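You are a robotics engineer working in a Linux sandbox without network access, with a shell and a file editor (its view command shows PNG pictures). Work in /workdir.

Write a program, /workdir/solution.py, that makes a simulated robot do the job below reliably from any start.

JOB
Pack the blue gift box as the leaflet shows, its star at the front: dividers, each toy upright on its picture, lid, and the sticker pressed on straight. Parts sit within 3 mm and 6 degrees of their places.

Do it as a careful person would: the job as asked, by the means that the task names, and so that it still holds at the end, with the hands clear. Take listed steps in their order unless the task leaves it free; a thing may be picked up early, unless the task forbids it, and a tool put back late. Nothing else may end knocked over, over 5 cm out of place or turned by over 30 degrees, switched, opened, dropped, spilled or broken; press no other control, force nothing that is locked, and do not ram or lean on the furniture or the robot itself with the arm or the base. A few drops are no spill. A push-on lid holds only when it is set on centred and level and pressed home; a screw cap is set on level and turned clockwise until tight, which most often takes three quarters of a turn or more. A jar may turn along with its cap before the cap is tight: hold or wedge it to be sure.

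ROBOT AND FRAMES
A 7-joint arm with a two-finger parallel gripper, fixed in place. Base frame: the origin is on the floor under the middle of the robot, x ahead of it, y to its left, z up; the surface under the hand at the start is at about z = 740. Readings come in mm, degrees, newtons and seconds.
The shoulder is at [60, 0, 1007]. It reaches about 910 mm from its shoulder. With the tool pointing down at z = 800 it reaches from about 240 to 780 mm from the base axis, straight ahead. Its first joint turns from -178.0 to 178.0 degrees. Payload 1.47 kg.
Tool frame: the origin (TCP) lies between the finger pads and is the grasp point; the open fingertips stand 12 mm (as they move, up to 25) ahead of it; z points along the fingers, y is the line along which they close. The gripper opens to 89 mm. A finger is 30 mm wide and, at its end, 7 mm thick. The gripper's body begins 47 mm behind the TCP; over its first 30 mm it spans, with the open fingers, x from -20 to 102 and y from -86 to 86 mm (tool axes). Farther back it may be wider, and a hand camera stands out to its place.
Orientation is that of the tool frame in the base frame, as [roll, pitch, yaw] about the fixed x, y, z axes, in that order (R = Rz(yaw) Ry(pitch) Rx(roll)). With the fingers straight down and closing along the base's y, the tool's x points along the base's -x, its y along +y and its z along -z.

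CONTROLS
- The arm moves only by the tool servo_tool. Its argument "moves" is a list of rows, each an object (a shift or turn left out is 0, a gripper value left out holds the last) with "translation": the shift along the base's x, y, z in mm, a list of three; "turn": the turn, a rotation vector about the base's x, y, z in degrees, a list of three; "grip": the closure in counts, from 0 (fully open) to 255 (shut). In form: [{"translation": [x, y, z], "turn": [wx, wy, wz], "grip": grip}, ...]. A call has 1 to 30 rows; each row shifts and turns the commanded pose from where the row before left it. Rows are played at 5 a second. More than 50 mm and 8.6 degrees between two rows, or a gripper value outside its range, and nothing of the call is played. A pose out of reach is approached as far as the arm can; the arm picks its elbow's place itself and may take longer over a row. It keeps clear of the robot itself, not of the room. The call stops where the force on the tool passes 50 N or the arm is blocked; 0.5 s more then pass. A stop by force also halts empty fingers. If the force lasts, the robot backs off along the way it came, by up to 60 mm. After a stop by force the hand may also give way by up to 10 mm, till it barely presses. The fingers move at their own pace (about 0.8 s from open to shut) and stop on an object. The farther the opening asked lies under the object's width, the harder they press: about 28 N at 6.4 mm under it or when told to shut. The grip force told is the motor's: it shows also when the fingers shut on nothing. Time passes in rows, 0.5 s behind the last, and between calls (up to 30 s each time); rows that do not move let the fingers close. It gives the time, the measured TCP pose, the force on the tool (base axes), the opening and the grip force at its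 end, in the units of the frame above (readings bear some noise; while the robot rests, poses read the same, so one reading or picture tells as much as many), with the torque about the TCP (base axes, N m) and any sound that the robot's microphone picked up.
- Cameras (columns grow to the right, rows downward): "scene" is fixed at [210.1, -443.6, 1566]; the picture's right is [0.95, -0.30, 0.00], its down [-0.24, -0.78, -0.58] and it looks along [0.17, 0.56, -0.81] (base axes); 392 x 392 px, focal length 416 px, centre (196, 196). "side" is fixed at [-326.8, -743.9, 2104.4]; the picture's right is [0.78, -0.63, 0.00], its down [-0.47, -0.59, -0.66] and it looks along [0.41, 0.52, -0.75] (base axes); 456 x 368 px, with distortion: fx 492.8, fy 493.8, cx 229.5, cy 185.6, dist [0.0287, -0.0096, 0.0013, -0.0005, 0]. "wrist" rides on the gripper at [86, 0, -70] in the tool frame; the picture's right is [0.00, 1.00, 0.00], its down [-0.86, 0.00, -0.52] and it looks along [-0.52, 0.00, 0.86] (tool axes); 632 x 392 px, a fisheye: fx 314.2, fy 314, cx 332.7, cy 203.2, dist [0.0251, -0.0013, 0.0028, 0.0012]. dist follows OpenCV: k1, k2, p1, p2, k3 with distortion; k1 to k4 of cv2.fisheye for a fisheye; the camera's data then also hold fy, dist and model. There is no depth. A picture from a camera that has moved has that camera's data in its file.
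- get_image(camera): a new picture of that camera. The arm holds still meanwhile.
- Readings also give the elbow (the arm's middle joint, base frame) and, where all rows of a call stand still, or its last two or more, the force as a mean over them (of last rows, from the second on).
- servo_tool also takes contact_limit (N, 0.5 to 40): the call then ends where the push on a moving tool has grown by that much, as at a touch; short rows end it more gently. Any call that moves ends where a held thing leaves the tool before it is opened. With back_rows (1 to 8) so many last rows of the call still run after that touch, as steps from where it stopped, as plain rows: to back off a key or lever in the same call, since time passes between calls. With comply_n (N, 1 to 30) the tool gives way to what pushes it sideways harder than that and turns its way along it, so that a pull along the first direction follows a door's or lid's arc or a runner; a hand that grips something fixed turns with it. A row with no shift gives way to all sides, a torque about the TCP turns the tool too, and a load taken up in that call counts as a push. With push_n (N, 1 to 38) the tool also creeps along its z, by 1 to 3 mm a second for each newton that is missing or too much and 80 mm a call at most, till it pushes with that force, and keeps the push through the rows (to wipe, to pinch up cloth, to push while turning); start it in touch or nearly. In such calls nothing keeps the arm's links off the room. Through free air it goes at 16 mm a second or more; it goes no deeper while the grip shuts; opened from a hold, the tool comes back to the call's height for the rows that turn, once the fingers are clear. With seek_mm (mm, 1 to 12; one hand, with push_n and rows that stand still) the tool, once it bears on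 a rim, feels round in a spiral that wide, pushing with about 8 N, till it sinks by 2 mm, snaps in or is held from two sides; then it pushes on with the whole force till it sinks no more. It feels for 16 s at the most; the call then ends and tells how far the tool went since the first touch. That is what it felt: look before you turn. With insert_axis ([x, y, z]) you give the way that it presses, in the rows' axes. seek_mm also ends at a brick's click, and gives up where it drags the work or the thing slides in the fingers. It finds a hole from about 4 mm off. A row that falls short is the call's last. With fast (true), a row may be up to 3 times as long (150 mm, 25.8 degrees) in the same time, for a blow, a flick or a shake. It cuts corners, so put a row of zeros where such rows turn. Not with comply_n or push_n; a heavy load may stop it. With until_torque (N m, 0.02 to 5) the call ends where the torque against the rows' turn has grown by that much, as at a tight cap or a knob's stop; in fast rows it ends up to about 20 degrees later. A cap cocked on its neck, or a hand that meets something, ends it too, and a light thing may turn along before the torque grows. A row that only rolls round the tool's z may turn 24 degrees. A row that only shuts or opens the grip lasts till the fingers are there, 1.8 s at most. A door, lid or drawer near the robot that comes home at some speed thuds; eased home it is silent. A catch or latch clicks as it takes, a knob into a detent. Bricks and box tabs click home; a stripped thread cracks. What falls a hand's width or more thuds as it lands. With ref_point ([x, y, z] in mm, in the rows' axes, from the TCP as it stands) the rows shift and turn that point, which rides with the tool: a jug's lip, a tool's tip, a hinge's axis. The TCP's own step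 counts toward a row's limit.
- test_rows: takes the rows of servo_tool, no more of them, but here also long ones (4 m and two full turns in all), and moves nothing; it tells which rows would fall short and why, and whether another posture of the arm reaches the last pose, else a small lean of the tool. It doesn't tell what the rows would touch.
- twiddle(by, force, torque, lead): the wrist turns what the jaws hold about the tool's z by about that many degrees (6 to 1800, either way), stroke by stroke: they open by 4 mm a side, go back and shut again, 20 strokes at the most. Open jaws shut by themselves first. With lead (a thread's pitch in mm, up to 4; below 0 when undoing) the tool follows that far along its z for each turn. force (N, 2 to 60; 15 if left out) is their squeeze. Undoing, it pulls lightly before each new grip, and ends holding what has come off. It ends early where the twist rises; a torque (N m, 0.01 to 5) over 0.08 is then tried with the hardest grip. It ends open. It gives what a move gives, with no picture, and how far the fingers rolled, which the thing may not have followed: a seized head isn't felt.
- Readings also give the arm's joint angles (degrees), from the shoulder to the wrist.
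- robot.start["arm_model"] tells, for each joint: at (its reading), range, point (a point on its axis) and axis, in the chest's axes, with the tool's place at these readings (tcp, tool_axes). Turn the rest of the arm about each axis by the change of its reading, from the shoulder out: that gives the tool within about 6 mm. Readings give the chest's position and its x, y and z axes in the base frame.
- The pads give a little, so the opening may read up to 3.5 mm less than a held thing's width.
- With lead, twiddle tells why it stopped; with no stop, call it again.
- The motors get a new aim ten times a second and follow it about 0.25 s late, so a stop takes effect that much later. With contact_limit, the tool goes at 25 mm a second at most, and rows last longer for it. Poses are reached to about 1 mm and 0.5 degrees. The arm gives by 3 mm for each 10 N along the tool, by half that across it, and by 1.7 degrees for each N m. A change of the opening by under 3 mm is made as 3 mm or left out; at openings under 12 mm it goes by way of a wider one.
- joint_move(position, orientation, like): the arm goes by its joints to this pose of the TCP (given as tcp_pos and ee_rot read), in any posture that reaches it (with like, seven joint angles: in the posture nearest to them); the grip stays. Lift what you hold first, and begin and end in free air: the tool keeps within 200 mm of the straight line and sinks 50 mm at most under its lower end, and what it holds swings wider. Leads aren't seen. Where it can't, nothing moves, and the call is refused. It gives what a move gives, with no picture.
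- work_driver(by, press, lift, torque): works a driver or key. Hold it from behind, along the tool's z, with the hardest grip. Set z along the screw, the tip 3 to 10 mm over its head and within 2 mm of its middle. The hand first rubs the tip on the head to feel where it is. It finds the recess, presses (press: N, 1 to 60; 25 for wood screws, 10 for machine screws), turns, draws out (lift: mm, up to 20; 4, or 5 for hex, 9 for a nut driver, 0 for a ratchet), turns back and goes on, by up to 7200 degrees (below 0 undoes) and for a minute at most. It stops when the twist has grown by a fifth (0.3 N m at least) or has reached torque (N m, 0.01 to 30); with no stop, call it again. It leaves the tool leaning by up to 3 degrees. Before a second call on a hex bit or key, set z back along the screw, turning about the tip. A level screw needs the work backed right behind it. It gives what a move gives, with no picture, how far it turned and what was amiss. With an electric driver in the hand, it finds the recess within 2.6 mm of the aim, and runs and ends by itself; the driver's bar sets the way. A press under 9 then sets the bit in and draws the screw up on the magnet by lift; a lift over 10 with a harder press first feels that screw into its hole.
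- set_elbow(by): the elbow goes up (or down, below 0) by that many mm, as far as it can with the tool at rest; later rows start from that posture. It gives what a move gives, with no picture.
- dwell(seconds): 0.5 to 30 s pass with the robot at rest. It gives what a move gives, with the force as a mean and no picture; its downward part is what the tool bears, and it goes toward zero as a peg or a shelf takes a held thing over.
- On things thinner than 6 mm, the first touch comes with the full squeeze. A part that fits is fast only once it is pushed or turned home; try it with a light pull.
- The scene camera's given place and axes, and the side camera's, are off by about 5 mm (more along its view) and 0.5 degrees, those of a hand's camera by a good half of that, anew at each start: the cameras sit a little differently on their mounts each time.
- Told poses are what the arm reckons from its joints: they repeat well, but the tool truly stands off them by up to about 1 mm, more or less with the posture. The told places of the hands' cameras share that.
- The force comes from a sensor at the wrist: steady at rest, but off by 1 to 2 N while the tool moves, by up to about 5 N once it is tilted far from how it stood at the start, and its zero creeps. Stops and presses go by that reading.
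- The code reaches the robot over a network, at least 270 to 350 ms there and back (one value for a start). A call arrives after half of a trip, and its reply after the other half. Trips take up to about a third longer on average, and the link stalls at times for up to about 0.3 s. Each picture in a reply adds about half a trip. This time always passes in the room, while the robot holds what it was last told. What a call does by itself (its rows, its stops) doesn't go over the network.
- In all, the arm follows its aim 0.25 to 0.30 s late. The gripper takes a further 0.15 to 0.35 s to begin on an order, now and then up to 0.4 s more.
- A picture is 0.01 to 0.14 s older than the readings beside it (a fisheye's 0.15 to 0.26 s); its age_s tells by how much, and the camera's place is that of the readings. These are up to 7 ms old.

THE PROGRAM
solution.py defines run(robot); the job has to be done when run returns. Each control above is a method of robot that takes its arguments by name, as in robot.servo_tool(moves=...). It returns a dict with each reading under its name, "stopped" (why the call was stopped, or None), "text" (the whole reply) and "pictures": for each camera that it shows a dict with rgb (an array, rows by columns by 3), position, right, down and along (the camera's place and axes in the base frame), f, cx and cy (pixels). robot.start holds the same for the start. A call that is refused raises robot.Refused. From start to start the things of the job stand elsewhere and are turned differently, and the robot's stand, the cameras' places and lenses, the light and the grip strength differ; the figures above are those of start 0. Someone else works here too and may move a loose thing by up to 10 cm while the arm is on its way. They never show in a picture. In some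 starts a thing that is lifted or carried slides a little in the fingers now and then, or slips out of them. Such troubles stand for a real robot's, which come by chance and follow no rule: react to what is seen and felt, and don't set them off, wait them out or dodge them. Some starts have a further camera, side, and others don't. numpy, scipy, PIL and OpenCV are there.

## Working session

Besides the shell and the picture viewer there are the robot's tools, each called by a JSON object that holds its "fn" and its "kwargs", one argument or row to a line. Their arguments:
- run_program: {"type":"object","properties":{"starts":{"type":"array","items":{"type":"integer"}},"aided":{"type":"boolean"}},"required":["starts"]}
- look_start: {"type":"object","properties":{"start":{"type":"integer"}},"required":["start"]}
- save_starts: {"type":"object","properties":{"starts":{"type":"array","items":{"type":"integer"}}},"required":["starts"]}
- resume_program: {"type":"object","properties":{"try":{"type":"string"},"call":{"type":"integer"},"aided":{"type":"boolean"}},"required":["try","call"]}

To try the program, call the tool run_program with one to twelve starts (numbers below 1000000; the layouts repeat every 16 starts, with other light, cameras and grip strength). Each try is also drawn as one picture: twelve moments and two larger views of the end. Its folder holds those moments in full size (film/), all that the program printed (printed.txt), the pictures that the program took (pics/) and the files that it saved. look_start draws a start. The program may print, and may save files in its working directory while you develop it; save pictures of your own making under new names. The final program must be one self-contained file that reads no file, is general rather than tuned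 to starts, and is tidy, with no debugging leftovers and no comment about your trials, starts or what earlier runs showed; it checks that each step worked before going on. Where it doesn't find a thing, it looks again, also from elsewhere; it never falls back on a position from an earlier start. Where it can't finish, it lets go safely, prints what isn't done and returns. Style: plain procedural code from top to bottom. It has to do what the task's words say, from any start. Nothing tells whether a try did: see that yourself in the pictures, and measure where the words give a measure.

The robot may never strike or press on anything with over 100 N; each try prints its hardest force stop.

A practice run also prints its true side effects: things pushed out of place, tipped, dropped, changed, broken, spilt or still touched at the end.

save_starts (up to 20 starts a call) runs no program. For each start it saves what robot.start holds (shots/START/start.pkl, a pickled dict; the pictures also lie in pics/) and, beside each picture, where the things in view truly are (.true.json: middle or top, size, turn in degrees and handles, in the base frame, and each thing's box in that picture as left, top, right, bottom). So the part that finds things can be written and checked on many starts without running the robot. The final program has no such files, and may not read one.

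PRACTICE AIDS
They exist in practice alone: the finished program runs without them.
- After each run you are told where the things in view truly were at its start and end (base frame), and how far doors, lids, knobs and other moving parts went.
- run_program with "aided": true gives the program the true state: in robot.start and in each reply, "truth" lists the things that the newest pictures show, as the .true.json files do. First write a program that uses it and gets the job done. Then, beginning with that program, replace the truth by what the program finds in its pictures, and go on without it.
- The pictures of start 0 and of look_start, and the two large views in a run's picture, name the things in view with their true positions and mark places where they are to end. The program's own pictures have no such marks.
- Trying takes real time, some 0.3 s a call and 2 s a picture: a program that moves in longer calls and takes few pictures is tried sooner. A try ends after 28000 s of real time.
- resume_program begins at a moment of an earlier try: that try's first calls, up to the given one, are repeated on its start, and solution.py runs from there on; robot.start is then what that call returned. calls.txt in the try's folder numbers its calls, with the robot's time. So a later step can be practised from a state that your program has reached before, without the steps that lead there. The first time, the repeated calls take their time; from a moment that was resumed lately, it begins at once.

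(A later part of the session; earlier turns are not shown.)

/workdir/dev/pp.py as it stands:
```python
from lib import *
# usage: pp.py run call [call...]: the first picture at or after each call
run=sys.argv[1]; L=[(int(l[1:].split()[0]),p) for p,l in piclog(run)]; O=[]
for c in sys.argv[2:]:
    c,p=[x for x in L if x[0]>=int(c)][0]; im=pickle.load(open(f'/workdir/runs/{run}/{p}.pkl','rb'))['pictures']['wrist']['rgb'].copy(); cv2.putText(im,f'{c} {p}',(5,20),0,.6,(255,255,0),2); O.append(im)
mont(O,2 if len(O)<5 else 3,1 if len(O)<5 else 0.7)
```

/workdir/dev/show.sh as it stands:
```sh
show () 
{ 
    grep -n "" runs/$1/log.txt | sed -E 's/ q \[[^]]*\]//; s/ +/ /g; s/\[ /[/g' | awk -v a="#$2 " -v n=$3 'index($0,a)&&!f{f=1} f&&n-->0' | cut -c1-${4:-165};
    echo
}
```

{"fn": "run_program", "kwargs": {
  "starts": [219,220,221,222,223,224,225,226],
  "aided": true
}}

```text
start 219: the program ran to its end; ended at 599 s after 327 calls; force stops 0; side effects: none; picture: runs/036_start219/film.png
truly, at the start (base frame, mm): toy gift box middle [270.0, 491.0, 771.0], turned 59.0 degrees; long divider middle [-12.0, 574.0, 763.0], turned -46.0 degrees; short divider middle [-37.0, 550.0, 763.0], turned -46.0 degrees; long divider middle [37.0, 620.0, 763.0], turned -46.0 degrees; short divider middle [12.0, 597.0, 763.0], turned -46.0 degrees; wooden skittle middle [142.0, 405.0, 766.0], turned 48.0 degrees; wooden tree middle [449.0, 295.0, 766.0], turned -93.0 degrees; wooden rocket middle [366.0, 199.0, 766.0], turned -135.0 degrees; wooden bell middle [446.0, 49.0, 766.0], turned 159.0 degrees; wooden lighthouse middle [453.0, 396.0, 766.0], turned 23.0 degrees; wooden toadstool middle [191.0, 339.0, 766.0], turned 101.0 degrees; wooden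 drum middle [350.0, 315.0, 763.0], turned -21.0 degrees; wooden cupcake middle [69.0, 471.0, 766.0], turned 167.0 degrees; wooden tower middle [540.0, 253.0, 766.0], turned -28.0 degrees; ribboned lid middle [155.0, 671.0, 762.0], turned -45.0 degrees; gift sticker middle [536.0, 325.0, 816.0], turned -50.0 degrees
truly, at the end (base frame, mm): toy gift box middle [277.0, 497.0, 771.0], turned 59.0 degrees; long divider middle [298.0, 485.0, 762.0], turned -121.0 degrees; short divider middle [292.0, 521.0, 762.0], turned -31.0 degrees; long divider middle [256.0, 510.0, 762.0], turned -121.0 degrees; short divider middle [13.0, 598.0, 763.0], turned -46.0 degrees; wooden skittle middle [142.0, 405.0, 766.0], turned 48.0 degrees; wooden tree middle [449.0, 295.0, 766.0], turned -93.0 degrees; wooden rocket middle [366.0, 199.0, 766.0], turned -135.0 degrees; wooden bell middle [446.0, 49.0, 766.0], turned 159.0 degrees; wooden lighthouse middle [453.0, 396.0, 766.0], turned 23.0 degrees; wooden toadstool middle [191.0, 339.0, 766.0], turned 101.0 degrees; wooden drum middle [350.0, 315.0, 763.0], turned -21.0 degrees; wooden cupcake middle [69.0, 471.0, 766.0], turned 167.0 degrees; wooden tower middle [540.0, 253.0, 766.0], turned -28.0 degrees; ribboned lid middle [155.0, 671.0, 762.0], turned -45.0 degrees; gift sticker middle [536.0, 325.0, 816.0], turned -50.0 degrees
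! 114 move<lift<take right divider 822 4: the held thing left the too
T 114 the right divider slipped out of the fingers
T 178 the left divider would not go in
T 211 the left divider would not go in
T 244 the left divider would not go in
! 260 move<lift<take left divider 821 4: the held thing left the too
T 260 the left divider slipped out of the fingers
T 288 the left divider would not go in
T 320 the left divider would not go in
Not done: dividers, toys, lid, sticker, because the left divider would not go in.
cpu 50 pics 44

start 220: the simulator could not run this start; take another

start 221: the program ran to its end; ended at 191 s after 104 calls; force stops 0; side effects: none; picture: runs/036_start221/film.png
truly, at the start (base frame, mm): toy gift box middle [286.0, 537.0, 771.0], turned 44.0 degrees; long divider middle [33.0, 543.0, 763.0], turned -43.0 degrees; short divider middle [10.0, 518.0, 763.0], turned -43.0 degrees; long divider middle [79.0, 593.0, 763.0], turned -43.0 degrees; short divider middle [56.0, 568.0, 763.0], turned -43.0 degrees; wooden skittle middle [358.0, 306.0, 766.0], turned -52.0 degrees; wooden tree middle [538.0, 307.0, 766.0], turned -19.0 degrees; wooden rocket middle [269.0, 336.0, 766.0], turned -1.0 degrees; wooden bell middle [470.0, 278.0, 766.0], turned -95.0 degrees; wooden lighthouse middle [222.0, 635.0, 766.0], turned 43.0 degrees; wooden toadstool middle [299.0, 216.0, 766.0], turned -40.0 degrees; wooden drum middle [95.0, 436.0, 763.0], turned -35.0 degrees; wooden cupcake middle [473.0, 182.0, 766.0], turned 99.0 degrees; wooden tower middle [383.0, 450.0, 766.0], turned -86.0 degrees; ribboned lid middle [112.0, 735.0, 762.0], turned -43.0 degrees; gift sticker middle [540.0, 411.0, 816.0], turned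 -30.0 degrees
truly, at the end (base frame, mm): toy gift box middle [243.0, 485.0, 771.0], turned 46.0 degrees; long divider middle [33.0, 543.0, 763.0], turned -43.0 degrees; short divider middle [10.0, 518.0, 763.0], turned -43.0 degrees; long divider middle [79.0, 593.0, 763.0], turned -43.0 degrees; short divider middle [56.0, 568.0, 763.0], turned -43.0 degrees; wooden skittle middle [358.0, 306.0, 766.0], turned -52.0 degrees; wooden tree middle [538.0, 307.0, 766.0], turned -19.0 degrees; wooden rocket middle [269.0, 336.0, 766.0], turned -1.0 degrees; wooden bell middle [470.0, 278.0, 766.0], turned -95.0 degrees; wooden lighthouse middle [222.0, 635.0, 766.0], turned 43.0 degrees; wooden toadstool middle [299.0, 216.0, 766.0], turned -40.0 degrees; wooden drum middle [95.0, 436.0, 763.0], turned -35.0 degrees; wooden cupcake middle [473.0, 182.0, 766.0], turned 99.0 degrees; wooden tower middle [383.0, 450.0, 766.0], turned -86.0 degrees; ribboned lid middle [112.0, 735.0, 762.0], turned -43.0 degrees; gift sticker middle [540.0, 411.0, 816.0], turned -30.0 degrees
T 51 the fingers missed the back divider
T 61 the fingers missed the back divider
T 71 the fingers missed the back divider
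T 81 the fingers missed the back divider
T 91 the fingers missed the back divider
T 101 the fingers missed the back divider
Not done: dividers, toys, lid, sticker, because the fingers missed the back divider.
cpu 44 pics 19

start 222: the program ran to its end; ended at 1353 s after 749 calls; force stops 0; side effects: none; picture: runs/036_start222/film.png
truly, at the start (base frame, mm): toy gift box middle [298.0, 489.0, 771.0], turned -41.0 degrees; long divider middle [55.0, 587.0, 763.0], turned -32.0 degrees; short divider middle [37.0, 558.0, 763.0], turned -32.0 degrees; long divider middle [92.0, 645.0, 763.0], turned -32.0 degrees; short divider middle [74.0, 616.0, 763.0], turned -32.0 degrees; wooden skittle middle [422.0, 397.0, 766.0], turned -39.0 degrees; wooden tree middle [459.0, 341.0, 766.0], turned 148.0 degrees; wooden rocket middle [509.0, 492.0, 766.0], turned 171.0 degrees; wooden bell middle [391.0, 183.0, 766.0], turned -98.0 degrees; wooden lighthouse middle [237.0, 621.0, 766.0], turned 168.0 degrees; wooden toadstool middle [351.0, 327.0, 766.0], turned 36.0 degrees; wooden drum middle [561.0, 178.0, 763.0], turned -159.0 degrees; wooden cupcake middle [440.0, 547.0, 766.0], turned 68.0 degrees; wooden tower middle [201.0, 388.0, 766.0], turned 18.0 degrees; ribboned lid middle [171.0, 744.0, 762.0], turned -45.0 degrees; gift sticker middle [567.0, 399.0, 816.0], turned -68.0 degrees
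truly, at the end (base frame, mm): toy gift box middle [305.0, 496.0, 771.0], turned -41.0 degrees; long divider middle [321.0, 514.0, 762.0], turned -41.0 degrees; short divider middle [326.0, 478.0, 762.0], turned -131.0 degrees; long divider middle [289.0, 477.0, 762.0], turned -41.0 degrees; short divider middle [284.0, 514.0, 762.0], turned -131.0 degrees; wooden skittle middle [295.0, 569.0, 770.0], turned -39.0 degrees; wooden tree middle [338.0, 532.0, 770.0], turned 164.0 degrees; wooden rocket middle [378.0, 498.0, 770.0], turned 49.0 degrees; wooden bell middle [264.0, 531.0, 770.0], turned 7.0 degrees; wooden lighthouse middle [305.0, 495.0, 770.0], turned 138.0 degrees; wooden toadstool middle [348.0, 459.0, 770.0], turned 126.0 degrees; wooden drum middle [561.0, 178.0, 763.0], turned -159.0 degrees; wooden cupcake middle [525.0, 460.0, 758.0], turned 129.0 degrees; wooden tower middle [315.0, 422.0, 770.0], turned 3.0 degrees; ribboned lid middle [171.0, 744.0, 762.0], turned -45.0 degrees; gift sticker middle [567.0, 399.0, 816.0], turned -68.0 degrees
A rocket 2.6/2.4
T 200 the fingers met something at the rocket
A rocket 2.5/2.3
A rocket 3.0/2.4
A rocket 1.8/2.2
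A rocket 2.5/2.4
T 252 the rocket is not on its picture
A rocket 2.2/2.4
T 420 the cupcake would not go in
T 467 the cupcake is not on its picture
! 566 carry<travel<survey cupcake 1055 13: the held thing left the to heard: thud
T 566 the cupcake slipped out of the fingers
T 625 the box was not found
T 684 the box was not found
T 743 the box was not found
Not done: toys, lid, sticker, because the box was not found.
cpu 96 pics 146

start 223: the program crashed; ended at 761 s after 433 calls; force stops 0; side effects: tb lighthouse is still touched; picture: runs/036_start223/film.png
truly, at the start (base frame, mm): toy gift box middle [470.0, 237.0, 771.0], turned -91.0 degrees; long divider middle [286.0, 392.0, 763.0], turned -93.0 degrees; short divider middle [252.0, 394.0, 763.0], turned -93.0 degrees; long divider middle [353.0, 389.0, 763.0], turned -93.0 degrees; short divider middle [320.0, 391.0, 763.0], turned -93.0 degrees; wooden skittle middle [451.0, -122.0, 766.0], turned 89.0 degrees; wooden tree middle [355.0, 30.0, 766.0], turned 177.0 degrees; wooden rocket middle [334.0, 213.0, 766.0], turned 86.0 degrees; wooden bell middle [263.0, -64.0, 766.0], turned -13.0 degrees; wooden lighthouse middle [449.0, 76.0, 766.0], turned -87.0 degrees; wooden toadstool middle [376.0, -33.0, 766.0], turned -22.0 degrees; wooden drum middle [245.0, 182.0, 763.0], turned 122.0 degrees; wooden cupcake middle [361.0, -96.0, 766.0], turned -162.0 degrees; wooden tower middle [306.0, -147.0, 766.0], turned -11.0 degrees; ribboned lid middle [496.0, 473.0, 762.0], turned -99.0 degrees; gift sticker middle [537.0, -58.0, 816.0], turned -126.0 degrees
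truly, at the end (base frame, mm): toy gift box middle [477.0, 243.0, 771.0], turned -91.0 degrees; long divider middle [452.0, 243.0, 762.0], turned -91.0 degrees; short divider middle [477.0, 215.0, 762.0], turned 179.0 degrees; long divider middle [501.0, 243.0, 762.0], turned -91.0 degrees; short divider middle [477.0, 270.0, 762.0], turned 179.0 degrees; wooden skittle middle [528.0, 299.0, 770.0], turned 103.0 degrees; wooden tree middle [525.0, 242.0, 770.0], turned 176.0 degrees; wooden rocket middle [524.0, 187.0, 770.0], turned 42.0 degrees; wooden bell middle [477.0, 298.0, 770.0], turned 92.0 degrees; wooden lighthouse middle [480.0, 248.0, 800.0], turned -102.0 degrees; wooden toadstool middle [476.0, 186.0, 770.0], turned 68.0 degrees; wooden drum middle [429.0, 299.0, 767.0], turned 78.0 degrees; wooden cupcake middle [427.0, 244.0, 770.0], turned -147.0 degrees; wooden tower middle [426.0, 189.0, 770.0], turned 19.0 degrees; ribboned lid middle [496.0, 473.0, 762.0], turned -99.0 degrees; gift sticker middle [537.0, -58.0, 816.0], turned -126.0 degrees
A bell 2.0/2.0
A toadstool 1.9/1.2
A lighthouse 5.3/0.0
cpu 63 pics 63
Traceback (most recent call last):
  File "solution.py", line 1811, in run
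    try: _run(_Spy(robot))
         ~~~~^^^^^^^^^^^^^
  File "solution.py", line 1699, in run
    persist(robot, pack_toy, kind)
    ~~~~~~~^^^^^^^^^^^^^^^^^^^^^^^
  File "solution.py", line 1679, in persist
    return step(robot, *arguments)
  File "solution.py", line 1351, in pack_toy
    line_up(robot, place, 85)
    ~~~~~~~^^^^^^^^^^^^^^^^^^
  File "solution.py", line 1221, in line_up
    box = W['seen']['box'] if LOAD['kind'] == 'lid' else refit([view], 'box', W['seen']['box'], STANDING, 16)
                                                         ~~~~~^^^^^^^^^^^^^^^^^^^^^^^^^^^^^^^^^^^^^^^^^^^^^^^
  File "solution.py", line 1778, in _rf
    r = _f(v, kind, pose, *a)
  File "solution.py", line 1751, in g
    r = f(*a, **k); _log('   ', name, fmt(r, *a)); return r
  File "solution.py", line 583, in refit
    pose, agreement, doubt = fit_edges(views, model, pose, spread, reach)
                             ~~~~~~~~~^^^^^^^^^^^^^^^^^^^^^^^^^^^^^^^^^^^
  File "solution.py", line 1771, in _g
    r = _f(*a, **k); _N['q'] = r[1]; return r
  File "solution.py", line 311, in fit_edges
    hits = [find_edges(view, now, model(inward(now, eye(view)[0])), round(limit)) for view in views]
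                                  ~~~~~^^^^^^^^^^^^^^^^^^^^^^^^^^^
  File "solution.py", line 446, in box_edges
    return block_outline((-88, -79, 0), (88, 79, 62), 'blue', camera)
  File "solution.py", line 247, in block_outline
    return np.vstack(rows)
           ~~~~~~~~~^^^^^^
ValueError: need at least one array to concatenate

start 224: the program ran to its end; ended at 1069 s after 589 calls; force stops 0; side effects: none; picture: runs/036_start224/film.png
truly, at the start (base frame, mm): toy gift box middle [479.0, 163.0, 771.0], turned -89.0 degrees; long divider middle [356.0, 451.0, 763.0], turned -77.0 degrees; short divider middle [323.0, 444.0, 763.0], turned -77.0 degrees; long divider middle [423.0, 466.0, 763.0], turned -77.0 degrees; short divider middle [390.0, 459.0, 763.0], turned -77.0 degrees; wooden skittle middle [333.0, -241.0, 766.0], turned -172.0 degrees; wooden tree middle [415.0, -26.0, 766.0], turned -120.0 degrees; wooden rocket middle [562.0, -111.0, 766.0], turned -168.0 degrees; wooden bell middle [590.0, 23.0, 766.0], turned 13.0 degrees; wooden lighthouse middle [356.0, 197.0, 766.0], turned 69.0 degrees; wooden toadstool middle [279.0, 25.0, 766.0], turned -101.0 degrees; wooden drum middle [290.0, 252.0, 763.0], turned -27.0 degrees; wooden cupcake middle [349.0, 280.0, 766.0], turned -160.0 degrees; wooden tower middle [391.0, -210.0, 766.0], turned -69.0 degrees; ribboned lid middle [547.0, 405.0, 762.0], turned -90.0 degrees; gift sticker middle [610.0, -116.0, 816.0], turned -96.0 degrees
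truly, at the end (base frame, mm): toy gift box middle [479.0, 165.0, 771.0], turned -90.0 degrees; long divider middle [504.0, 166.0, 762.0], turned -90.0 degrees; short divider middle [480.0, 138.0, 762.0], turned -180.0 degrees; long divider middle [455.0, 165.0, 762.0], turned -90.0 degrees; short divider middle [479.0, 193.0, 762.0], turned -180.0 degrees; wooden skittle middle [528.0, 221.0, 770.0], turned -135.0 degrees; wooden tree middle [529.0, 166.0, 770.0], turned -120.0 degrees; wooden rocket middle [528.0, 110.0, 770.0], turned -168.0 degrees; wooden bell middle [479.0, 221.0, 770.0], turned 13.0 degrees; wooden lighthouse middle [480.0, 165.0, 770.0], turned 40.0 degrees; wooden toadstool middle [480.0, 109.0, 770.0], turned -10.0 degrees; wooden drum middle [434.0, 228.0, 767.0], turned -62.0 degrees; wooden cupcake middle [430.0, 165.0, 770.0], turned 154.0 degrees; wooden tower middle [429.0, 109.0, 770.0], turned -38.0 degrees; ribboned lid middle [547.0, 405.0, 762.0], turned -90.0 degrees; gift sticker middle [610.0, -116.0, 816.0], turned -96.0 degrees
T 241 the skittle is not on its picture
A skittle 3.9/3.8
A drum 1.8/1.6
T 429 the drum slipped out of the fingers
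S 517 drum box z32 t8 e6 t0
T 526 the fingers met something at the drum
T 553 the fingers met something at the drum
T 563 the fingers met something at the drum
T 573 the fingers met something at the drum
T 583 the fingers met something at the drum
Not done: toys, lid, sticker, because the fingers met something at the drum.
cpu 101 pics 91

start 225: the program ran to its end; ended at 1546 s after 760 calls; force stops 0; side effects: none; picture: runs/036_start225/film.png
truly, at the start (base frame, mm): toy gift box middle [442.0, 187.0, 771.0], turned -75.0 degrees; long divider middle [303.0, 417.0, 763.0], turned -95.0 degrees; short divider middle [269.0, 420.0, 763.0], turned -95.0 degrees; long divider middle [370.0, 411.0, 763.0], turned -95.0 degrees; short divider middle [337.0, 414.0, 763.0], turned -95.0 degrees; wooden skittle middle [379.0, -6.0, 766.0], turned 26.0 degrees; wooden tree middle [453.0, -229.0, 766.0], turned 25.0 degrees; wooden rocket middle [211.0, 285.0, 766.0], turned -143.0 degrees; wooden bell middle [296.0, 58.0, 766.0], turned -89.0 degrees; wooden lighthouse middle [284.0, 258.0, 766.0], turned 53.0 degrees; wooden toadstool middle [248.0, 174.0, 766.0], turned 85.0 degrees; wooden drum middle [302.0, -101.0, 763.0], turned -166.0 degrees; wooden cupcake middle [375.0, -146.0, 766.0], turned 30.0 degrees; wooden tower middle [519.0, 23.0, 766.0], turned -21.0 degrees; ribboned lid middle [496.0, 420.0, 762.0], turned -89.0 degrees; gift sticker middle [478.0, -115.0, 816.0], turned -75.0 degrees
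truly, at the end (base frame, mm): toy gift box middle [444.0, 192.0, 771.0], turned -76.0 degrees; long divider middle [468.0, 198.0, 762.0], turned -76.0 degrees; short divider middle [437.0, 218.0, 762.0], turned -166.0 degrees; long divider middle [420.0, 186.0, 762.0], turned -76.0 degrees; short divider middle [450.0, 165.0, 762.0], turned -166.0 degrees; wooden skittle middle [478.0, 257.0, 770.0], turned 41.0 degrees; wooden tree middle [491.0, 204.0, 770.0], turned 75.0 degrees; wooden rocket middle [505.0, 149.0, 770.0], turned 172.0 degrees; wooden bell middle [296.0, 58.0, 766.0], turned -89.0 degrees; wooden lighthouse middle [284.0, 258.0, 766.0], turned 53.0 degrees; wooden toadstool middle [454.0, 142.0, 769.0], turned 74.0 degrees; wooden drum middle [302.0, -101.0, 763.0], turned -166.0 degrees; wooden cupcake middle [375.0, -146.0, 766.0], turned 30.0 degrees; wooden tower middle [519.0, 23.0, 766.0], turned -21.0 degrees; ribboned lid middle [496.0, 420.0, 762.0], turned -89.0 degrees; gift sticker middle [478.0, -115.0, 816.0], turned -75.0 degrees
! 251 carry<travel<line_up toadstool 891 10: the held thing left the to
T 251 the toadstool slipped out of the fingers
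T 352 the toadstool was not found
T 452 the toadstool was not found
T 552 the toadstool was not found
T 664 the toadstool was not found
T 752 the toadstool was not found
Not done: toys, lid, sticker, because the toadstool was not found.
cpu 295 pics 174

start 226: the program ran to its end; ended at 2785 s after 1052 calls; force stops 0; side effects: none; picture: runs/036_start226/film.png
truly, at the start (base frame, mm): toy gift box middle [251.0, 545.0, 771.0], turned -51.0 degrees; long divider middle [14.0, 604.0, 763.0], turned -48.0 degrees; short divider middle [-11.0, 582.0, 763.0], turned -48.0 degrees; long divider middle [65.0, 650.0, 763.0], turned -48.0 degrees; short divider middle [39.0, 627.0, 763.0], turned -48.0 degrees; wooden skittle middle [481.0, 356.0, 766.0], turned 91.0 degrees; wooden tree middle [306.0, 380.0, 766.0], turned -129.0 degrees; wooden rocket middle [424.0, 163.0, 766.0], turned -35.0 degrees; wooden bell middle [421.0, 558.0, 766.0], turned -173.0 degrees; wooden lighthouse middle [311.0, 671.0, 766.0], turned -41.0 degrees; wooden toadstool middle [479.0, 261.0, 766.0], turned 160.0 degrees; wooden drum middle [376.0, 477.0, 763.0], turned -106.0 degrees; wooden cupcake middle [340.0, 301.0, 766.0], turned 135.0 degrees; wooden tower middle [510.0, 153.0, 766.0], turned 159.0 degrees; ribboned lid middle [153.0, 749.0, 762.0], turned -48.0 degrees; gift sticker middle [517.0, 441.0, 816.0], turned -75.0 degrees
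truly, at the end (base frame, mm): toy gift box middle [246.0, 556.0, 771.0], turned -48.0 degrees; long divider middle [17.0, 607.0, 763.0], turned -48.0 degrees; short divider middle [-9.0, 584.0, 763.0], turned -48.0 degrees; long divider middle [53.0, 644.0, 758.0], turned -48.0 degrees; short divider middle [40.0, 628.0, 765.0], turned -48.0 degrees; wooden skittle middle [481.0, 356.0, 766.0], turned 91.0 degrees; wooden tree middle [306.0, 380.0, 766.0], turned -129.0 degrees; wooden rocket middle [424.0, 163.0, 766.0], turned -35.0 degrees; wooden bell middle [421.0, 558.0, 766.0], turned -173.0 degrees; wooden lighthouse middle [311.0, 671.0, 766.0], turned -41.0 degrees; wooden toadstool middle [479.0, 261.0, 766.0], turned 160.0 degrees; wooden drum middle [376.0, 477.0, 763.0], turned -106.0 degrees; wooden cupcake middle [340.0, 301.0, 766.0], turned 135.0 degrees; wooden tower middle [510.0, 153.0, 766.0], turned 159.0 degrees; ribboned lid middle [153.0, 749.0, 762.0], turned -48.0 degrees; gift sticker middle [517.0, 441.0, 816.0], turned -75.0 degrees
T 84 the back divider would not go in
T 86 the back divider slipped out of the fingers
S 118 back divider  z22 t68 e3 t80
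 H c-4 o46 lean22 z-0.0
S 146 back divider  z24 t68 e5 t83
 H c-3 o46 lean22 z-0.0
S 174 back divider  z22 t69 e4 t83
 H c-3 o46 lean21 z-0.0
S 202 back divider  z21 t69 e3 t83
 H c-4 o46 lean21 z-0.0
S 230 back divider  z21 t70 e3 t83
 H c-4 o46 lean20 z-0.0
S 258 back divider  z21 t70 e3 t82
 H c-4 o46 lean20 z-0.0
T 266 the back divider could not be put right
S 299 back divider  z23 t68 e5 t82
 H c-3 o46 lean22 z-0.0
S 327 back divider  z20 t71 e2 t83
 H c-4 o46 lean19 z-0.0
S 355 back divider  z22 t69 e4 t83
 H c-3 o46 lean21 z-0.0
S 383 back divider  z22 t69 e4 t83
 H c-4 o46 lean21 z-0.0
S 411 back divider  z22 t69 e4 t83
 H c-3 o46 lean21 z-0.0
S 439 back divider  z22 t68 e4 t82
 H c-3 o46 lean22 z-0.0
T 447 the back divider could not be put right
S 480 back divider  z23 t68 e4 t82
 H c-3 o46 lean22 z-0.0
S 508 back divider  z22 t69 e4 t83
 H c-3 o46 lean21 z-0.0
S 536 back divider  z21 t70 e3 t83
 H c-3 o46 lean20 z-0.0
S 564 back divider  z22 t69 e4 t83
 H c-3 o46 lean21 z-0.0
S 592 back divider  z22 t69 e4 t83
 H c-3 o46 lean21 z-0.0
S 620 back divider  z22 t70 e4 t83
 H c-3 o46 lean20 z-0.0
T 628 the back divider could not be put right
S 660 back divider  z23 t69 e4 t83
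 H c-2 o46 lean21 z-0.0
S 688 back divider  z22 t69 e4 t83
 H c-2 o46 lean21 z-0.0
S 716 back divider  z23 t68 e4 t83
 H c-2 o46 lean22 z-0.0
S 744 back divider  z22 t69 e4 t83
 H c-3 o46 lean21 z-0.0
S 772 back divider  z22 t69 e4 t83
 H c-2 o46 lean21 z-0.0
S 800 back divider  z22 t69 e3 t83
 H c-3 o46 lean21 z-0.0
T 808 the back divider could not be put right
S 841 back divider  z22 t69 e4 t83
 H c-2 o46 lean21 z-0.0
S 869 back divider  z23 t69 e4 t83
 H c-2 o46 lean21 z-0.0
S 897 back divider  z22 t69 e3 t83
 H c-3 o46 lean21 z-0.0
S 925 back divider  z22 t69 e4 t83
 H c-3 o46 lean21 z-0.0
S 953 back divider  z22 t69 e4 t83
 H c-2 o46 lean21 z-0.0
S 981 back divider  z22 t70 e4 t83
 H c-3 o46 lean20 z-0.0
T 989 the back divider could not be put right
Not done: dividers, toys, lid, sticker, because the back divider could not be put right.
cpu 581 pics 210
```

```bash
cd /workdir; source dev/show.sh; show 036_start221 32 52 190
```

```text
33: #32 54s move<travel<study_table [254.2, 547.7, 965.8] F [-0.3, -0.1, 0.0] w 88.7
34:#33 p010 study_table 
35: #34 57s move<travel<study_table [317.0, 492.3, 929.1] F [-0.1, -0.2, -0.2] w 88.7
36:#35 p011 study_table 
37: #36 60s grip<open_to<press [317.3, 492.3, 929.4] F [-0.2, 0.0, 0.1] w 0.0
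38: #37 63s swing<travel<press [285.7, 536.6, 929.6] F [0.0, -0.1, -0.1] w 0.0
39: #38 64s move<travel<press [285.8, 537.0, 849.0] F [-0.1, 0.1, 0.4] w 0.0
40: #39 67s move<press<study_table [286.0, 536.9, 803.9] F [-0.1, 0.1, 1.2] w 0.0 STOP 12: the force on the tool changed b
41: #40 69s move<lift<press [286.0, 537.2, 848.5] F [0.0, -0.2, -0.1] w 0.0
42: press 35.4
43: seek lid [([108.0, 736.0], 0.68), ([108.0, 736.0], 0.68), ([90.0, 714.0], 0.45)]
44: seek sticker [([540.0, 414.0], 0.76), ([-159.0, 192.0], 0.59), ([-36.0, 300.0], 0.52)]
45: seek skittle [([360.0, 304.0], 1.05), ([360.0, 304.0], 0.87), ([360.0, 304.0], 0.84)]
46: seek tree [([535.0, 306.0], 1.12), ([536.0, 306.0], 0.87), ([542.0, 308.0], 0.87)]
47: seek rocket [([286.0, 330.0], 1.04), ([276.0, 330.0], 0.83), ([276.0, 330.0], 0.78)]
48: seek bell [([474.0, 278.0], 1.07), ([24.0, 626.0], 0.64), ([-13.0, 561.0], 0.61)]
49: seek lighthouse [([232.0, 626.0], 0.75), ([561.0, 148.0], 0.41), ([349.0, 311.0], 0.31)]
50: seek toadstool [([296.0, 211.0], 1.07), ([296.0, 210.0], 0.83), ([296.0, 210.0], 0.82)]
51: seek drum [([110.0, 426.0], 0.8), ([96.0, 433.0], 0.8), ([96.0, 433.0], 0.6)]
52: seek cupcake [([472.0, 180.0], 1.07), ([472.0, 180.0], 0.68), ([338.0, 312.0], 0.45)]
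53: seek tower [([372.0, 457.0], 0.98), ([389.0, 448.0], 0.73), ([389.0, 448.0], 0.71)]
54: seek back divider [([75.0, 594.0], 0.61), ([36.0, 537.0], 0.56)]
55: seek front divider [([36.0, 537.0], 0.56)]
56: seek right divider [([54.0, 564.0], 0.69), ([9.0, 516.0], 0.66), ([825.0, -51.0], 0.55)]
57: seek left divider [([9.0, 516.0], 0.66), ([825.0, -51.0], 0.55), ([726.0, -300.0], 0.55)]
58: study_table [5. -0.9 -38.1 -0.1 -0.2 -1.4] [287.2 541.2 775.5] [0. 0. -134.9] ['drum', 'cupcake', 'tower', 'bell', 'lighthouse', 'toadstool', 'skittle', 'tree', 'rocket']
59: #41 100s grip<open_to<locate [285.8, 536.7, 848.5] F [0.0, 0.0, 0.0] w 19.9
60: #42 102s move<lift<travel [285.2, 536.5, 965.0] F [0.0, -0.2, -0.1] w 19.9
61: #43 105s swing<travel<locate [78.4, 590.6, 965.3] F [-0.2, 0.2, -0.3] w 19.9
62: #44 106s move<travel<locate [78.9, 590.8, 917.7] F [-0.1, -0.1, 0.1] w 19.9
63:#45 p012 locate<fit_divider 
64: refit back divider [80.7 589.9 816.5] [0. 0. 138.7] d [-7. -0.9 0. ] q 1.00 TRUE [79.0, 593.0, 763.0] -43.0 tilt 0
65: #46 108s move<travel<locate [84.5, 586.3, 917.2] F [-0.1, -0.1, -0.2] w 19.9
66:#47 p013 locate<fit_divider 
67: refit back divider [80.6 589.8 816.5] [0. 0. 138.6] d [0. 0.2 0. ] q 1.00 TRUE [79.0, 593.0, 763.0] -43.0 tilt 0
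68: #48 110s move<travel<seize [84.4, 586.8, 888.2] F [0.1, 0.3, 0.0] w 19.9
69: #49 111s move<seize<take [84.4, 586.7, 856.4] F [0.6, 0.2, -0.2] w 19.9
70: #50 113s seize<take<fit_divider [84.2, 586.4, 827.4] F [0.0, 0.3, -0.4] w 19.9
71: #51 115s grip<seize<take [84.2, 586.4, 827.6] F [0.1, 0.2, -0.1] w 0.0
72:TROUBLE the fingers missed the back divider
73: #52 116s grip<open_to<let_go [84.2, 586.4, 827.6] F [0.1, 0.2, -0.1] w 10.1
74: #53 118s move<lift<let_go [84.9, 586.5, 855.3] F [0.1, 0.2, -0.2] w 10.1
75: #54 119s move<lift<let_go [84.4, 586.1, 905.7] F [0.2, 0.1, -0.1] w 10.1
76: #55 121s grip<open_to<locate [84.6, 586.2, 905.8] F [0.2, 0.0, -0.1] w 19.9
77: #56 122s move<travel<locate [84.3, 585.6, 917.2] F [-0.1, 0.3, -0.3] w 19.9
78:#57 p014 locate<fit_divider 
79: refit back divider [80.4 589.9 816.5] [0. 0. 138.6] d [0.1 0. 0. ] q 1.00 TRUE [79.0, 593.0, 763.0] -43.0 tilt 0
80: #58 124s move<travel<seize [84.5, 585.9, 887.0] F [0.2, 0.3, -0.2] w 19.9
81: #59 126s move<seize<take [83.8, 586.0, 854.6] F [0.0, 0.3, 0.0] w 19.9
82: #60 128s seize<take<fit_divider [84.2, 586.0, 826.7] F [0.0, 0.1, 0.1] w 19.9
83: #61 129s grip<seize<take [84.2, 586.3, 827.1] F [0.0, 0.4, -0.2] w 0.0
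84:TROUBLE the fingers missed the back divider
```

```bash
cd /workdir; source dev/show.sh; show 036_start226 40 75 190
```

```text
41: #40 65s move<press<study_table [250.6, 545.2, 768.0] F [0.1, 0.1, 0.8] w 0.0 STOP 7: the force on the tool changed by
42: #41 67s move<lift<press [251.1, 545.2, 848.2] F [0.0, 0.3, 0.1] w 0.0
43: press -0.3
44: seek lid [([150.0, 750.0], 0.82), ([129.0, 729.0], 0.45), ([168.0, 768.0], 0.45)]
45: seek sticker [([516.0, 441.0], 0.88), ([-165.0, 195.0], 0.56), ([321.0, 303.0], 0.54)]
46: seek skittle [([484.0, 356.0], 1.03), ([484.0, 356.0], 0.83), ([480.0, 357.0], 0.8)]
47: seek tree [([305.0, 378.0], 1.12), ([305.0, 378.0], 0.89), ([305.0, 378.0], 0.88)]
48: seek rocket [([426.0, 162.0], 1.0), ([426.0, 162.0], 0.65), ([488.0, 356.0], 0.38)]
49: seek bell [([422.0, 558.0], 1.07), ([60.0, 621.0], 0.63), ([-75.0, 612.0], 0.61)]
50: seek lighthouse [([310.0, 672.0], 0.81), ([422.0, 271.0], 0.41), ([483.0, 358.0], 0.33)]
51: seek toadstool [([478.0, 261.0], 1.08), ([478.0, 261.0], 0.83), ([478.0, 261.0], 0.83)]
52: seek drum [([374.0, 478.0], 0.62), ([376.0, 478.0], 0.5), ([336.0, 377.0], 0.36)]
53: seek cupcake [([340.0, 300.0], 1.05), ([340.0, 300.0], 0.67), ([237.0, 677.0], 0.33)]
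54: seek tower [([510.0, 153.0], 1.03), ([510.0, 153.0], 0.76), ([512.0, 154.0], 0.76)]
55: seek back divider [([60.0, 651.0], 0.7), ([12.0, 603.0], 0.62)]
56: seek front divider [([12.0, 603.0], 0.62)]
57: seek right divider [([36.0, 624.0], 0.7), ([-15.0, 579.0], 0.65), ([894.0, -78.0], 0.57)]
58: seek left divider [([-15.0, 579.0], 0.65), ([894.0, -78.0], 0.57), ([876.0, -21.0], 0.53)]
59: study_table [-0.8 0.1 -6.4 0.1 -0. -0.4] [251.1 544.9 739.6] [0. 0. -50.6] ['rocket', 'tree', 'skittle', 'toadstool', 'lighthouse', 'bell', 'tower', 'cupcake', 'drum']
60: #42 98s grip<open_to<locate [251.0, 545.1, 848.2] F [0.0, 0.0, 0.1] w 20.0
61: #43 100s move<lift<travel [251.0, 544.6, 930.0] F [0.3, 0.4, 0.2] w 20.0
62: #44 102s swing<travel<locate [64.3, 647.1, 929.2] F [0.2, 0.1, 0.0] w 20.0
63: #45 104s move<travel<locate [63.2, 647.6, 881.8] F [-0.1, 0.3, -0.2] w 20.0
64:#46 p012 locate<fit_divider 
65: refit back divider [65.1 649. 780.6] [0. 0. 132.4] d [-4.9 -2.4 0. ] q 1.00 TRUE [65.0, 650.0, 763.0] -48.0 tilt 0
66: #47 106s move<travel<seize [68.2, 644.7, 851.2] F [0.0, 0.2, -0.6] w 20.0
67: #48 107s move<seize<take [68.9, 646.2, 820.8] F [0.3, 0.3, -0.2] w 20.0
68: #49 109s seize<take<fit_divider [68.5, 645.2, 792.1] F [-0.1, 0.4, 0.0] w 20.0
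69: #50 111s grip<seize<take [68.6, 645.3, 792.4] F [-0.1, 0.5, 0.0] w 2.8
70: #51 113s move<lift<take [68.6, 645.3, 821.9] F [0.0, 0.4, -0.4] w 2.8
71: #52 115s move<lift<take [69.3, 645.7, 873.0] F [0.2, 0.4, -0.2] w 2.8
72: #53 118s carry<travel<line_up [273.6, 556.9, 882.1] F [0.1, 0.5, -0.3] w 2.8
73: #54 119s move<travel<line_up [274.0, 556.8, 881.9] F [-0.1, 0.4, -0.2] w 2.8
74:#55 p013 line_up<fit_divider HELD long divider [-1.2 -0.5 33.4] tilt 0 w 2.8
75: refit back divider [270.6 559.5 870.4] [0. 0. -50.3] d [1.6 -1.1 0. ] q 1.00 TRUE [270.0, 561.0, 849.0] -50.0 tilt 0
76: measure_load back divider [1.2 -1.1 11.7] [-180. 12. -180.]
77: refit box [251.3 544.8 739.6] [0. 0. -50.5] d [0.2 0.1 0. ] q 0.99 TRUE [251.0, 545.0, 771.0] -51.0 tilt 0
78: #56 120s move<slip_between_walls<fit_divider [274.6, 559.2, 863.2] F [0.0, -0.3, 0.1] w 2.8
79: #57 125s slip_between_walls<fit_divider [272.3, 559.9, 840.4] F [0.1, 0.4, -0.2] w 2.8
80: slip_between_walls True
81:#58 p014 slide_down<fit_divider HELD long divider [-2.7 0. 38.7] tilt 0 w 2.8
82: refit back divider [269.8 561.4 829. ] [-0.1 -0.2 -50.3] d [1.3 0. 0. ] q 0.83 TRUE [269.0, 564.0, 802.0] -50.0 tilt 0
83: measure_load back divider [-0.1 -1.1 11.4] [180. 12. 180.]
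84: refit box [249.6 546.8 739.6] [0. 0. -50.] d [-2.7 0.1 0. ] q 0.99 TRUE [249.0, 548.0, 771.0] -51.0 tilt 0
85: #59 127s move<slide_down<fit_divider [270.8, 562.0, 832.9] F [0.1, 0.3, 0.0] w 2.8
86: #60 131s move<sink<slide_down [271.5, 562.1, 800.0] F [0.2, 0.4, 0.3] w 2.8 STOP 13: the force on the tool changed b
87: sink 9.2
88: #61 134s move<lift<slide_down [271.5, 561.8, 840.3] F [0.2, 0.3, -0.6] w 2.8
89:#62 p015 slide_down<fit_divider HELD long divider [-2.3 -0. 37.6] tilt 0 w 2.8
90: refit back divider [269.2 563.7 829.3] [-0.1 -0.2 -50.3] d [-0. -0. -0.] q 0.89 TRUE [268.0, 566.0, 803.0] -50.0 tilt 0
91: measure_load back divider [-0.1 -1.1 11.4] [180. 12. 180.]
92: refit box [249.2 549.8 739.6] [0. 0. -49.7] d [-2.5 1.5 0. ] q 0.98 TRUE [249.0, 550.0, 771.0] -50.0 tilt 0
93: #63 136s move<slide_down<fit_divider [270.4, 564.5, 833.7] F [-0.2, 0.0, 0.4] w 3.2
94: #64 140s move<sink<slide_down [270.2, 564.6, 800.1] F [-0.2, 0.6, 0.2] w 3.2 STOP 13: the force on the tool changed b
95: sink 9.3
96: #65 142s move<lift<slide_down [269.5, 564.8, 841.2] F [-0.1, 0.6, -0.3] w 2.8
97:#66 p016 slide_down<fit_divider HELD long divider [-2.8 0.1 38.5] tilt 1 w 2.8
98: refit back divider [267.2 566.5 829.9] [-0.1 0.3 -49.4] d [0.1 -0. -0. ] q 0.83 TRUE [266.0, 569.0, 803.0] -49.0 tilt 1
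99: measure_load back divider [-0.2 -1.1 11.4] [-180. 12. -180.]
100: refit box [248. 551.7 739.6] [0. 0. -48.7] d [-2.2 0.4 0. ] q 0.97 TRUE [248.0, 552.0, 771.0] -49.0 tilt 0
101: #67 144s move<slide_down<fit_divider [269.1, 567.3, 834.0] F [-0.1, 0.7, -0.5] w 2.8
102: #68 148s move<sink<slide_down [268.9, 567.7, 800.3] F [0.1, 0.7, 0.0] w 2.8 STOP 13: the force on the tool changed b
103: sink 9.5
104: #69 151s move<lift<slide_down [269.1, 567.0, 840.6] F [-0.1, 0.3, 0.0] w 2.8
105:#70 p017 slide_down<fit_divider HELD long divider [-3.3 0.3 38.8] tilt 1 w 2.8
106: refit back divider [266.7 568.7 829.3] [-0.1 0.3 -48.9] d [-0. 0. 0.] q 0.83 TRUE [266.0, 571.0, 802.0] -49.0 tilt 1
107: measure_load back divider [-0.2 -1.1 11.4] [-180. 12. -180.]
108: refit box [247.4 554.4 739.6] [0. 0. -48.2] d [-2.4 1.2 0. ] q 0.98 TRUE [247.0, 555.0, 771.0] -49.0 tilt 0
109: #71 153s move<slide_down<fit_divider [267.8, 569.2, 833.9] F [0.4, 0.6, -0.3] w 2.8
110: #72 157s move<sink<slide_down [268.2, 569.9, 800.0] F [0.1, 0.4, 0.1] w 2.8 STOP 13: the force on the tool changed b
111: sink 9.2
112: #73 159s move<lift<slide_down [268.0, 569.3, 840.4] F [0.1, 0.6, -0.3] w 2.8
113: #74 161s move<lift<fit_divider [267.9, 569.2, 880.7] F [0.1, 0.6, -0.4] w 2.8
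114: #75 162s move<travel<line_up [267.9, 569.5, 882.7] F [-0.2, 0.5, -0.3] w 2.8
115:#76 p018 line_up<fit_divider HELD long divider [-4.4 0.1 42.7] tilt 2 w 2.8
```

```bash
cd /workdir; source dev/show.sh; show 036_start226 76 22 170; show 036_start226 118 22 170; show 036_start219 108 62 170
```

```text
115:#76 p018 line_up<fit_divider HELD long divider [-4.4 0.1 42.7] tilt 2 w 2.8
116: refit back divider [266.2 570.1 871.1] [-0.1 -0. -48.4] d [1. 0.1 -0. ] q 0.89 TRUE [265.0, 573.0, 840.0] -48.0 tilt 2
117: measure_load back divider [-1.2 -1. 11.2] [-180. 12. -180.]
118: refit box [246.5 555.6 739.6] [0. 0. -47.3] d [-1.5 0.2 0. ] q 0.98 TRUE [246.0, 556.0, 771.0] -48.0 tilt 0
119: #77 164s move<slip_between_walls<fit_divider [265.2, 572.2, 862.8] F [0.0, 0.4, -0.2] w 2.8
120: #78 167s slip_between_walls<fit_divider [265.8, 572.7, 850.0] F [0.1, 0.1, 0.2] w 2.8 STOP 12: the force on the tool changed b
121: slip_between_walls False
122: #79 169s move<lift<fit_divider [265.6, 572.4, 889.7] F [-0.3, 0.4, -0.4] w 2.8
123: #80 170s move<travel<line_up [265.9, 571.9, 883.7] F [-0.1, 0.6, -0.2] w 2.8
124:#81 p019 line_up<fit_divider HELD long divider [-3.6 -0.2 43.9] tilt 2 w 2.8
125: refit back divider [264.1 573.2 871.7] [-0. -0. -47.3] d [-0. -0.1 -0. ] q 1.00 TRUE [262.0, 576.0, 840.0] -47.0 tilt 2
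126: measure_load back divider [-1.1 -1. 11.2] [-180. 12. -180.]
127: refit box [246.9 555.9 739.6] [0. 0. -47.2] d [0.1 0.5 0. ] q 0.99 TRUE [247.0, 556.0, 771.0] -48.0 tilt 0
128: #82 172s move<slip_between_walls<fit_divider [266.1, 572.8, 862.0] F [-0.1, 0.3, -0.1] w 2.8
129: #83 176s slip_between_walls<fit_divider [266.1, 574.0, 847.3] F [-0.9, 0.7, 1.7] w 2.8 STOP 14: the force on the tool changed b
130: slip_between_walls False
131: #84 178s move<lift<fit_divider [265.4, 573.3, 885.7] F [-0.1, 0.4, -0.1] w 2.8
132:TROUBLE the back divider would not go in
133: #85 179s move<lift<free_hand [265.5, 573.3, 885.9] F [-0.1, 0.4, -0.1] w 2.8
134: #86 182s carry<travel<free_hand [69.1, 644.4, 886.1] F [0.5, 0.6, -0.2] w 0.0
135:TROUBLE the back divider slipped out of the fingers
136: #87 183s grip<open_to<let_go [68.9, 644.2, 886.0] F [0.1, 0.5, -0.3] w 10.0

174:#118 p027 views_about<search<recover 
175: any_pose back divider [37.8 628.4 760.3] -> [39.5 630.8 768.5] [67.8 -0.3 -47.3] 0.79
176: #119 258s grip<open_to<rake [21.9, 627.8, 891.8] F [0.4, 0.3, -0.1] w 0.0
177: #120 260s move<lift<travel [21.5, 627.7, 927.7] F [0.1, 0.1, 0.1] w 0.0
178: #121 264s swing<travel<rake [54.1, 643.2, 929.8] F [0.3, 0.0, -0.1] w 0.0
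179: #122 265s move<travel<rake [53.8, 643.8, 882.9] F [0.3, -0.1, 0.3] w 0.0
180: #123 272s move<rake<right_divider [53.7, 643.5, 793.1] F [0.2, 0.4, -0.2] w 0.0
181: #124 274s move<rake<right_divider [53.4, 644.2, 785.7] F [0.2, 0.0, -0.3] w 0.0 STOP 5: the force on the tool changed by
182: #125 279s move<rake<right_divider [77.3, 665.0, 780.7] F [0.3, 0.0, 0.3] w 0.0
183: #126 281s move<lift<rake [77.2, 665.0, 870.8] F [-0.2, 0.1, 0.0] w 0.0
184: #127 283s grip<open_to<views_about [77.1, 664.5, 870.2] F [-0.1, 0.0, 0.0] w 88.8
185: #128 285s move<travel<views_about [89.0, 632.0, 971.6] F [-0.1, 0.2, -0.9] w 88.8
186:#129 p028 views_about<outlooks<search 
187: REFUSED joint_move it found no way there; nothing moved {'position': [41.27311522112014, 580.7680727804593, 971.8375408476883], 'orientation': [180.0, -7.99999999999
188: #130 289s move<swing<travel [41.7, 580.4, 971.7] F [0.4, -0.1, 0.2] w 88.8
189: #131 290s move<travel<views_about [41.9, 580.6, 971.9] F [0.4, 0.0, 0.3] w 88.8
190:#132 p029 views_about<outlooks<search 
191: #133 297s swing<travel<views_about [-10.6, 629.4, 972.3] F [0.2, 0.1, 0.1] w 88.8
192: #134 298s move<travel<views_about [-10.5, 629.4, 972.4] F [0.2, 0.0, 0.2] w 88.8
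193:#135 p030 views_about<outlooks<search 
194: any_pose back divider [18. 600. 780.6] -> [38.5 630.1 762.3] [77.6 -0.6 -47.6] 0.85
195: any_pose back divider [192. 342. 780.6] -> [187.4 300.2 778.4] [18.4 -1.7 -44.1] 0.37

150: #108 223s move<travel<locate [-32.2, 545.4, 881.7] F [0.1, -0.1, -0.2] w 20.0
151:#109 p018 locate<fit_divider 
152: refit right divider [-35.9 551. 780.4] [0. 0. 133.9] d [1.4 -1.4 0. ] q 1.00 TRUE [-36.0, 551.0, 763.0] -46.0 tilt 0
153: #110 225s move<travel<seize [-32.0, 547.2, 851.6] F [0.1, 0.1, 0.0] w 20.0
154: #111 226s move<seize<take [-32.7, 547.5, 819.9] F [0.3, 0.3, 0.0] w 20.0
155: #112 228s seize<take<fit_divider [-31.9, 547.5, 791.5] F [-0.3, 0.2, 0.4] w 20.0
156: #113 230s grip<seize<take [-32.3, 547.4, 791.2] F [-0.5, 0.2, 0.1] w 2.9
157: #114 232s move<lift<take [-32.1, 547.6, 821.8] F [-0.1, 0.0, -0.1] w 0.0 STOP 4: the held thing left the tool; th
158:TROUBLE the right divider slipped out of the fingers
159: #115 233s grip<open_to<let_go [-32.0, 547.6, 821.8] F [0.0, 0.0, -0.1] w 9.9
160: #116 235s move<lift<let_go [-31.5, 547.8, 849.7] F [0.2, -0.4, 0.0] w 9.9
161: #117 236s move<lift<let_go [-31.8, 547.5, 900.0] F [-0.2, 0.1, 0.1] w 9.9
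162: #118 238s grip<open_to<locate [-31.9, 547.7, 900.1] F [-0.2, 0.2, 0.2] w 20.0
163: #119 239s move<travel<locate [-31.9, 547.4, 882.0] F [0.0, 0.0, 0.0] w 20.0
164:#120 p019 locate<fit_divider 
165: refit right divider [-35.3 550.6 780.4] [0. 0. 133.8] d [-0.7 -0.2 0. ] q 0.94 TRUE [-36.0, 551.0, 763.0] -46.0 tilt 0
166: #121 241s move<travel<seize [-31.5, 547.2, 851.5] F [-0.4, 0.1, 0.3] w 20.0
167: #122 242s move<seize<take [-31.5, 546.9, 820.0] F [0.1, 0.0, -0.1] w 20.0
168: #123 244s seize<take<fit_divider [-31.0, 546.7, 790.8] F [0.0, 0.3, 0.1] w 20.0
169: #124 246s grip<seize<take [-31.1, 546.7, 791.1] F [-0.1, 0.2, 0.1] w 2.9
170: #125 247s move<lift<take [-31.7, 546.9, 821.2] F [0.0, 0.1, -0.1] w 2.9
171: #126 249s move<lift<take [-31.3, 546.8, 872.8] F [-0.1, -0.1, -0.1] w 2.9
172: #127 253s carry<travel<line_up [292.5, 517.6, 882.2] F [-0.6, 0.1, 0.0] w 2.9
173: #128 254s move<travel<line_up [292.4, 517.0, 882.1] F [-0.2, 0.2, 0.0] w 2.9
174:#129 p020 line_up<fit_divider HELD short divider [0.1 -0.2 28.8] tilt 0 w 2.9
175: refit right divider [287.4 519.7 870.9] [-0.1 0. -31.2] d [-1. -0.4 -0. ] q 1.00 TRUE [287.0, 520.0, 854.0] -31.0 tilt 0
176: measure_load right divider [3.7 -0.4 12.2] [180. 12. 180.]
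177: refit box [275.6 495.5 739.4] [0. 0. 59.1] d [0.4 -2.4 0. ] q 0.98 TRUE [275.0, 495.0, 771.0] 59.0 tilt 0
178: #130 256s move<slip_between_walls<fit_divider [294.3, 516.9, 862.2] F [-0.2, 0.2, 0.0] w 2.9
179: #131 261s slip_between_walls<fit_divider [293.6, 517.0, 839.3] F [0.0, -0.3, 0.0] w 2.9
180: slip_between_walls True
181:#132 p021 slide_down<fit_divider HELD short divider [-0.3 0.3 27.8] tilt 0 w 2.9
182: refit right divider [288.6 520.1 828.3] [-0.3 -0.1 -30.9] d [0. -0. -0.] q 1.00 TRUE [289.0, 520.0, 812.0] -31.0 tilt 0
183: measure_load right divider [3.7 -0.4 12.2] [-180. 12. -180.]
184: refit box [275. 496. 739.4] [0. 0. 59.2] d [0.1 0.8 0. ] q 0.99 TRUE [275.0, 496.0, 771.0] 59.0 tilt 0
185: #133 263s move<slide_down<fit_divider [295.0, 516.9, 833.0] F [-0.2, 0.2, 0.1] w 2.9
186: #134 266s move<sink<slide_down [294.5, 517.2, 804.7] F [0.0, -0.1, -0.2] w 2.9 STOP 13: the force on the tool changed b
187: sink 14.1
188: #135 269s move<lift<slide_down [295.0, 516.5, 841.4] F [-0.2, -0.2, 0.0] w 2.9
189:#136 p022 slide_down<fit_divider HELD short divider [-0. 0.4 29. ] tilt 0 w 2.9
190: refit right divider [290.1 519.6 830.1] [0.1 0.1 -30.9] d [-0. -0. -0.] q 1.00 TRUE [290.0, 520.0, 813.0] -31.0 tilt 0
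191: measure_load right divider [3.7 -0.4 12.2] [180. 12. 180.]
192: refit box [275.8 496.9 739.4] [0. 0. 59.1] d [1.1 -0.3 0. ] q 0.99 TRUE [276.0, 497.0, 771.0] 59.0 tilt 0
193: #137 271s move<slide_down<fit_divider [295.9, 517.4, 834.5] F [-0.2, 0.2, 0.0] w 2.9
194: #138 274s move<sink<slide_down [296.8, 517.4, 797.4] F [-0.1, 0.1, -0.1] w 2.9
195: #139 277s move<sink<slide_down [296.7, 517.7, 789.9] F [-0.5, 0.0, 0.6] w 2.9 STOP 9: the force on the tool changed by
196: sink -0.7
197: #140 279s grip<open_to<let_go [296.8, 517.7, 789.7] F [-0.3, 0.0, 0.2] w 12.8
198: #141 280s move<lift<let_go [296.5, 517.4, 818.2] F [-0.2, 0.2, 0.0] w 12.8
199: #142 281s move<lift<let_go [296.4, 517.4, 867.2] F [-0.1, -0.2, -0.2] w 12.8
200: #143 283s grip<open_to<press [296.5, 517.7, 867.6] F [-0.2, 0.0, 0.1] w 0.0
201: #144 284s move<travel<press [247.4, 545.4, 848.6] F [-0.3, 0.2, -0.3] w 0.0
202: #145 287s move<press<divider_seated [247.7, 545.4, 806.0] F [0.0, -0.1, 0.3] w 0.0
203: #146 290s move<press<divider_seated [247.9, 545.8, 803.6] F [-0.1, -0.1, 0.7] w 0.0 STOP 9: the force on the tool changed by
204: #147 291s move<lift<press [247.7, 544.6, 848.6] F [-0.2, -0.2, 0.0] w 0.0
205: press -0.2
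206: #148 293s move<travel<press [331.3, 494.7, 848.5] F [-0.1, -0.2, -0.2] w 0.0
207: #149 295s move<press<divider_seated [331.8, 495.5, 806.5] F [-0.3, 0.1, 0.1] w 0.0
208: #150 298s move<press<divider_seated [332.0, 495.6, 803.7] F [-0.2, 0.0, 1.0] w 0.0 STOP 9: the force on the tool changed by
209: #151 299s move<lift<press [331.6, 495.1, 848.5] F [-0.4, 0.0, -0.2] w 0.0
210: press -0.1
211: divider_seated True
```

```bash
cd /workdir/dev; python3 pp.py 036_start226 112 115 118 146
```

```text
(no output)
```

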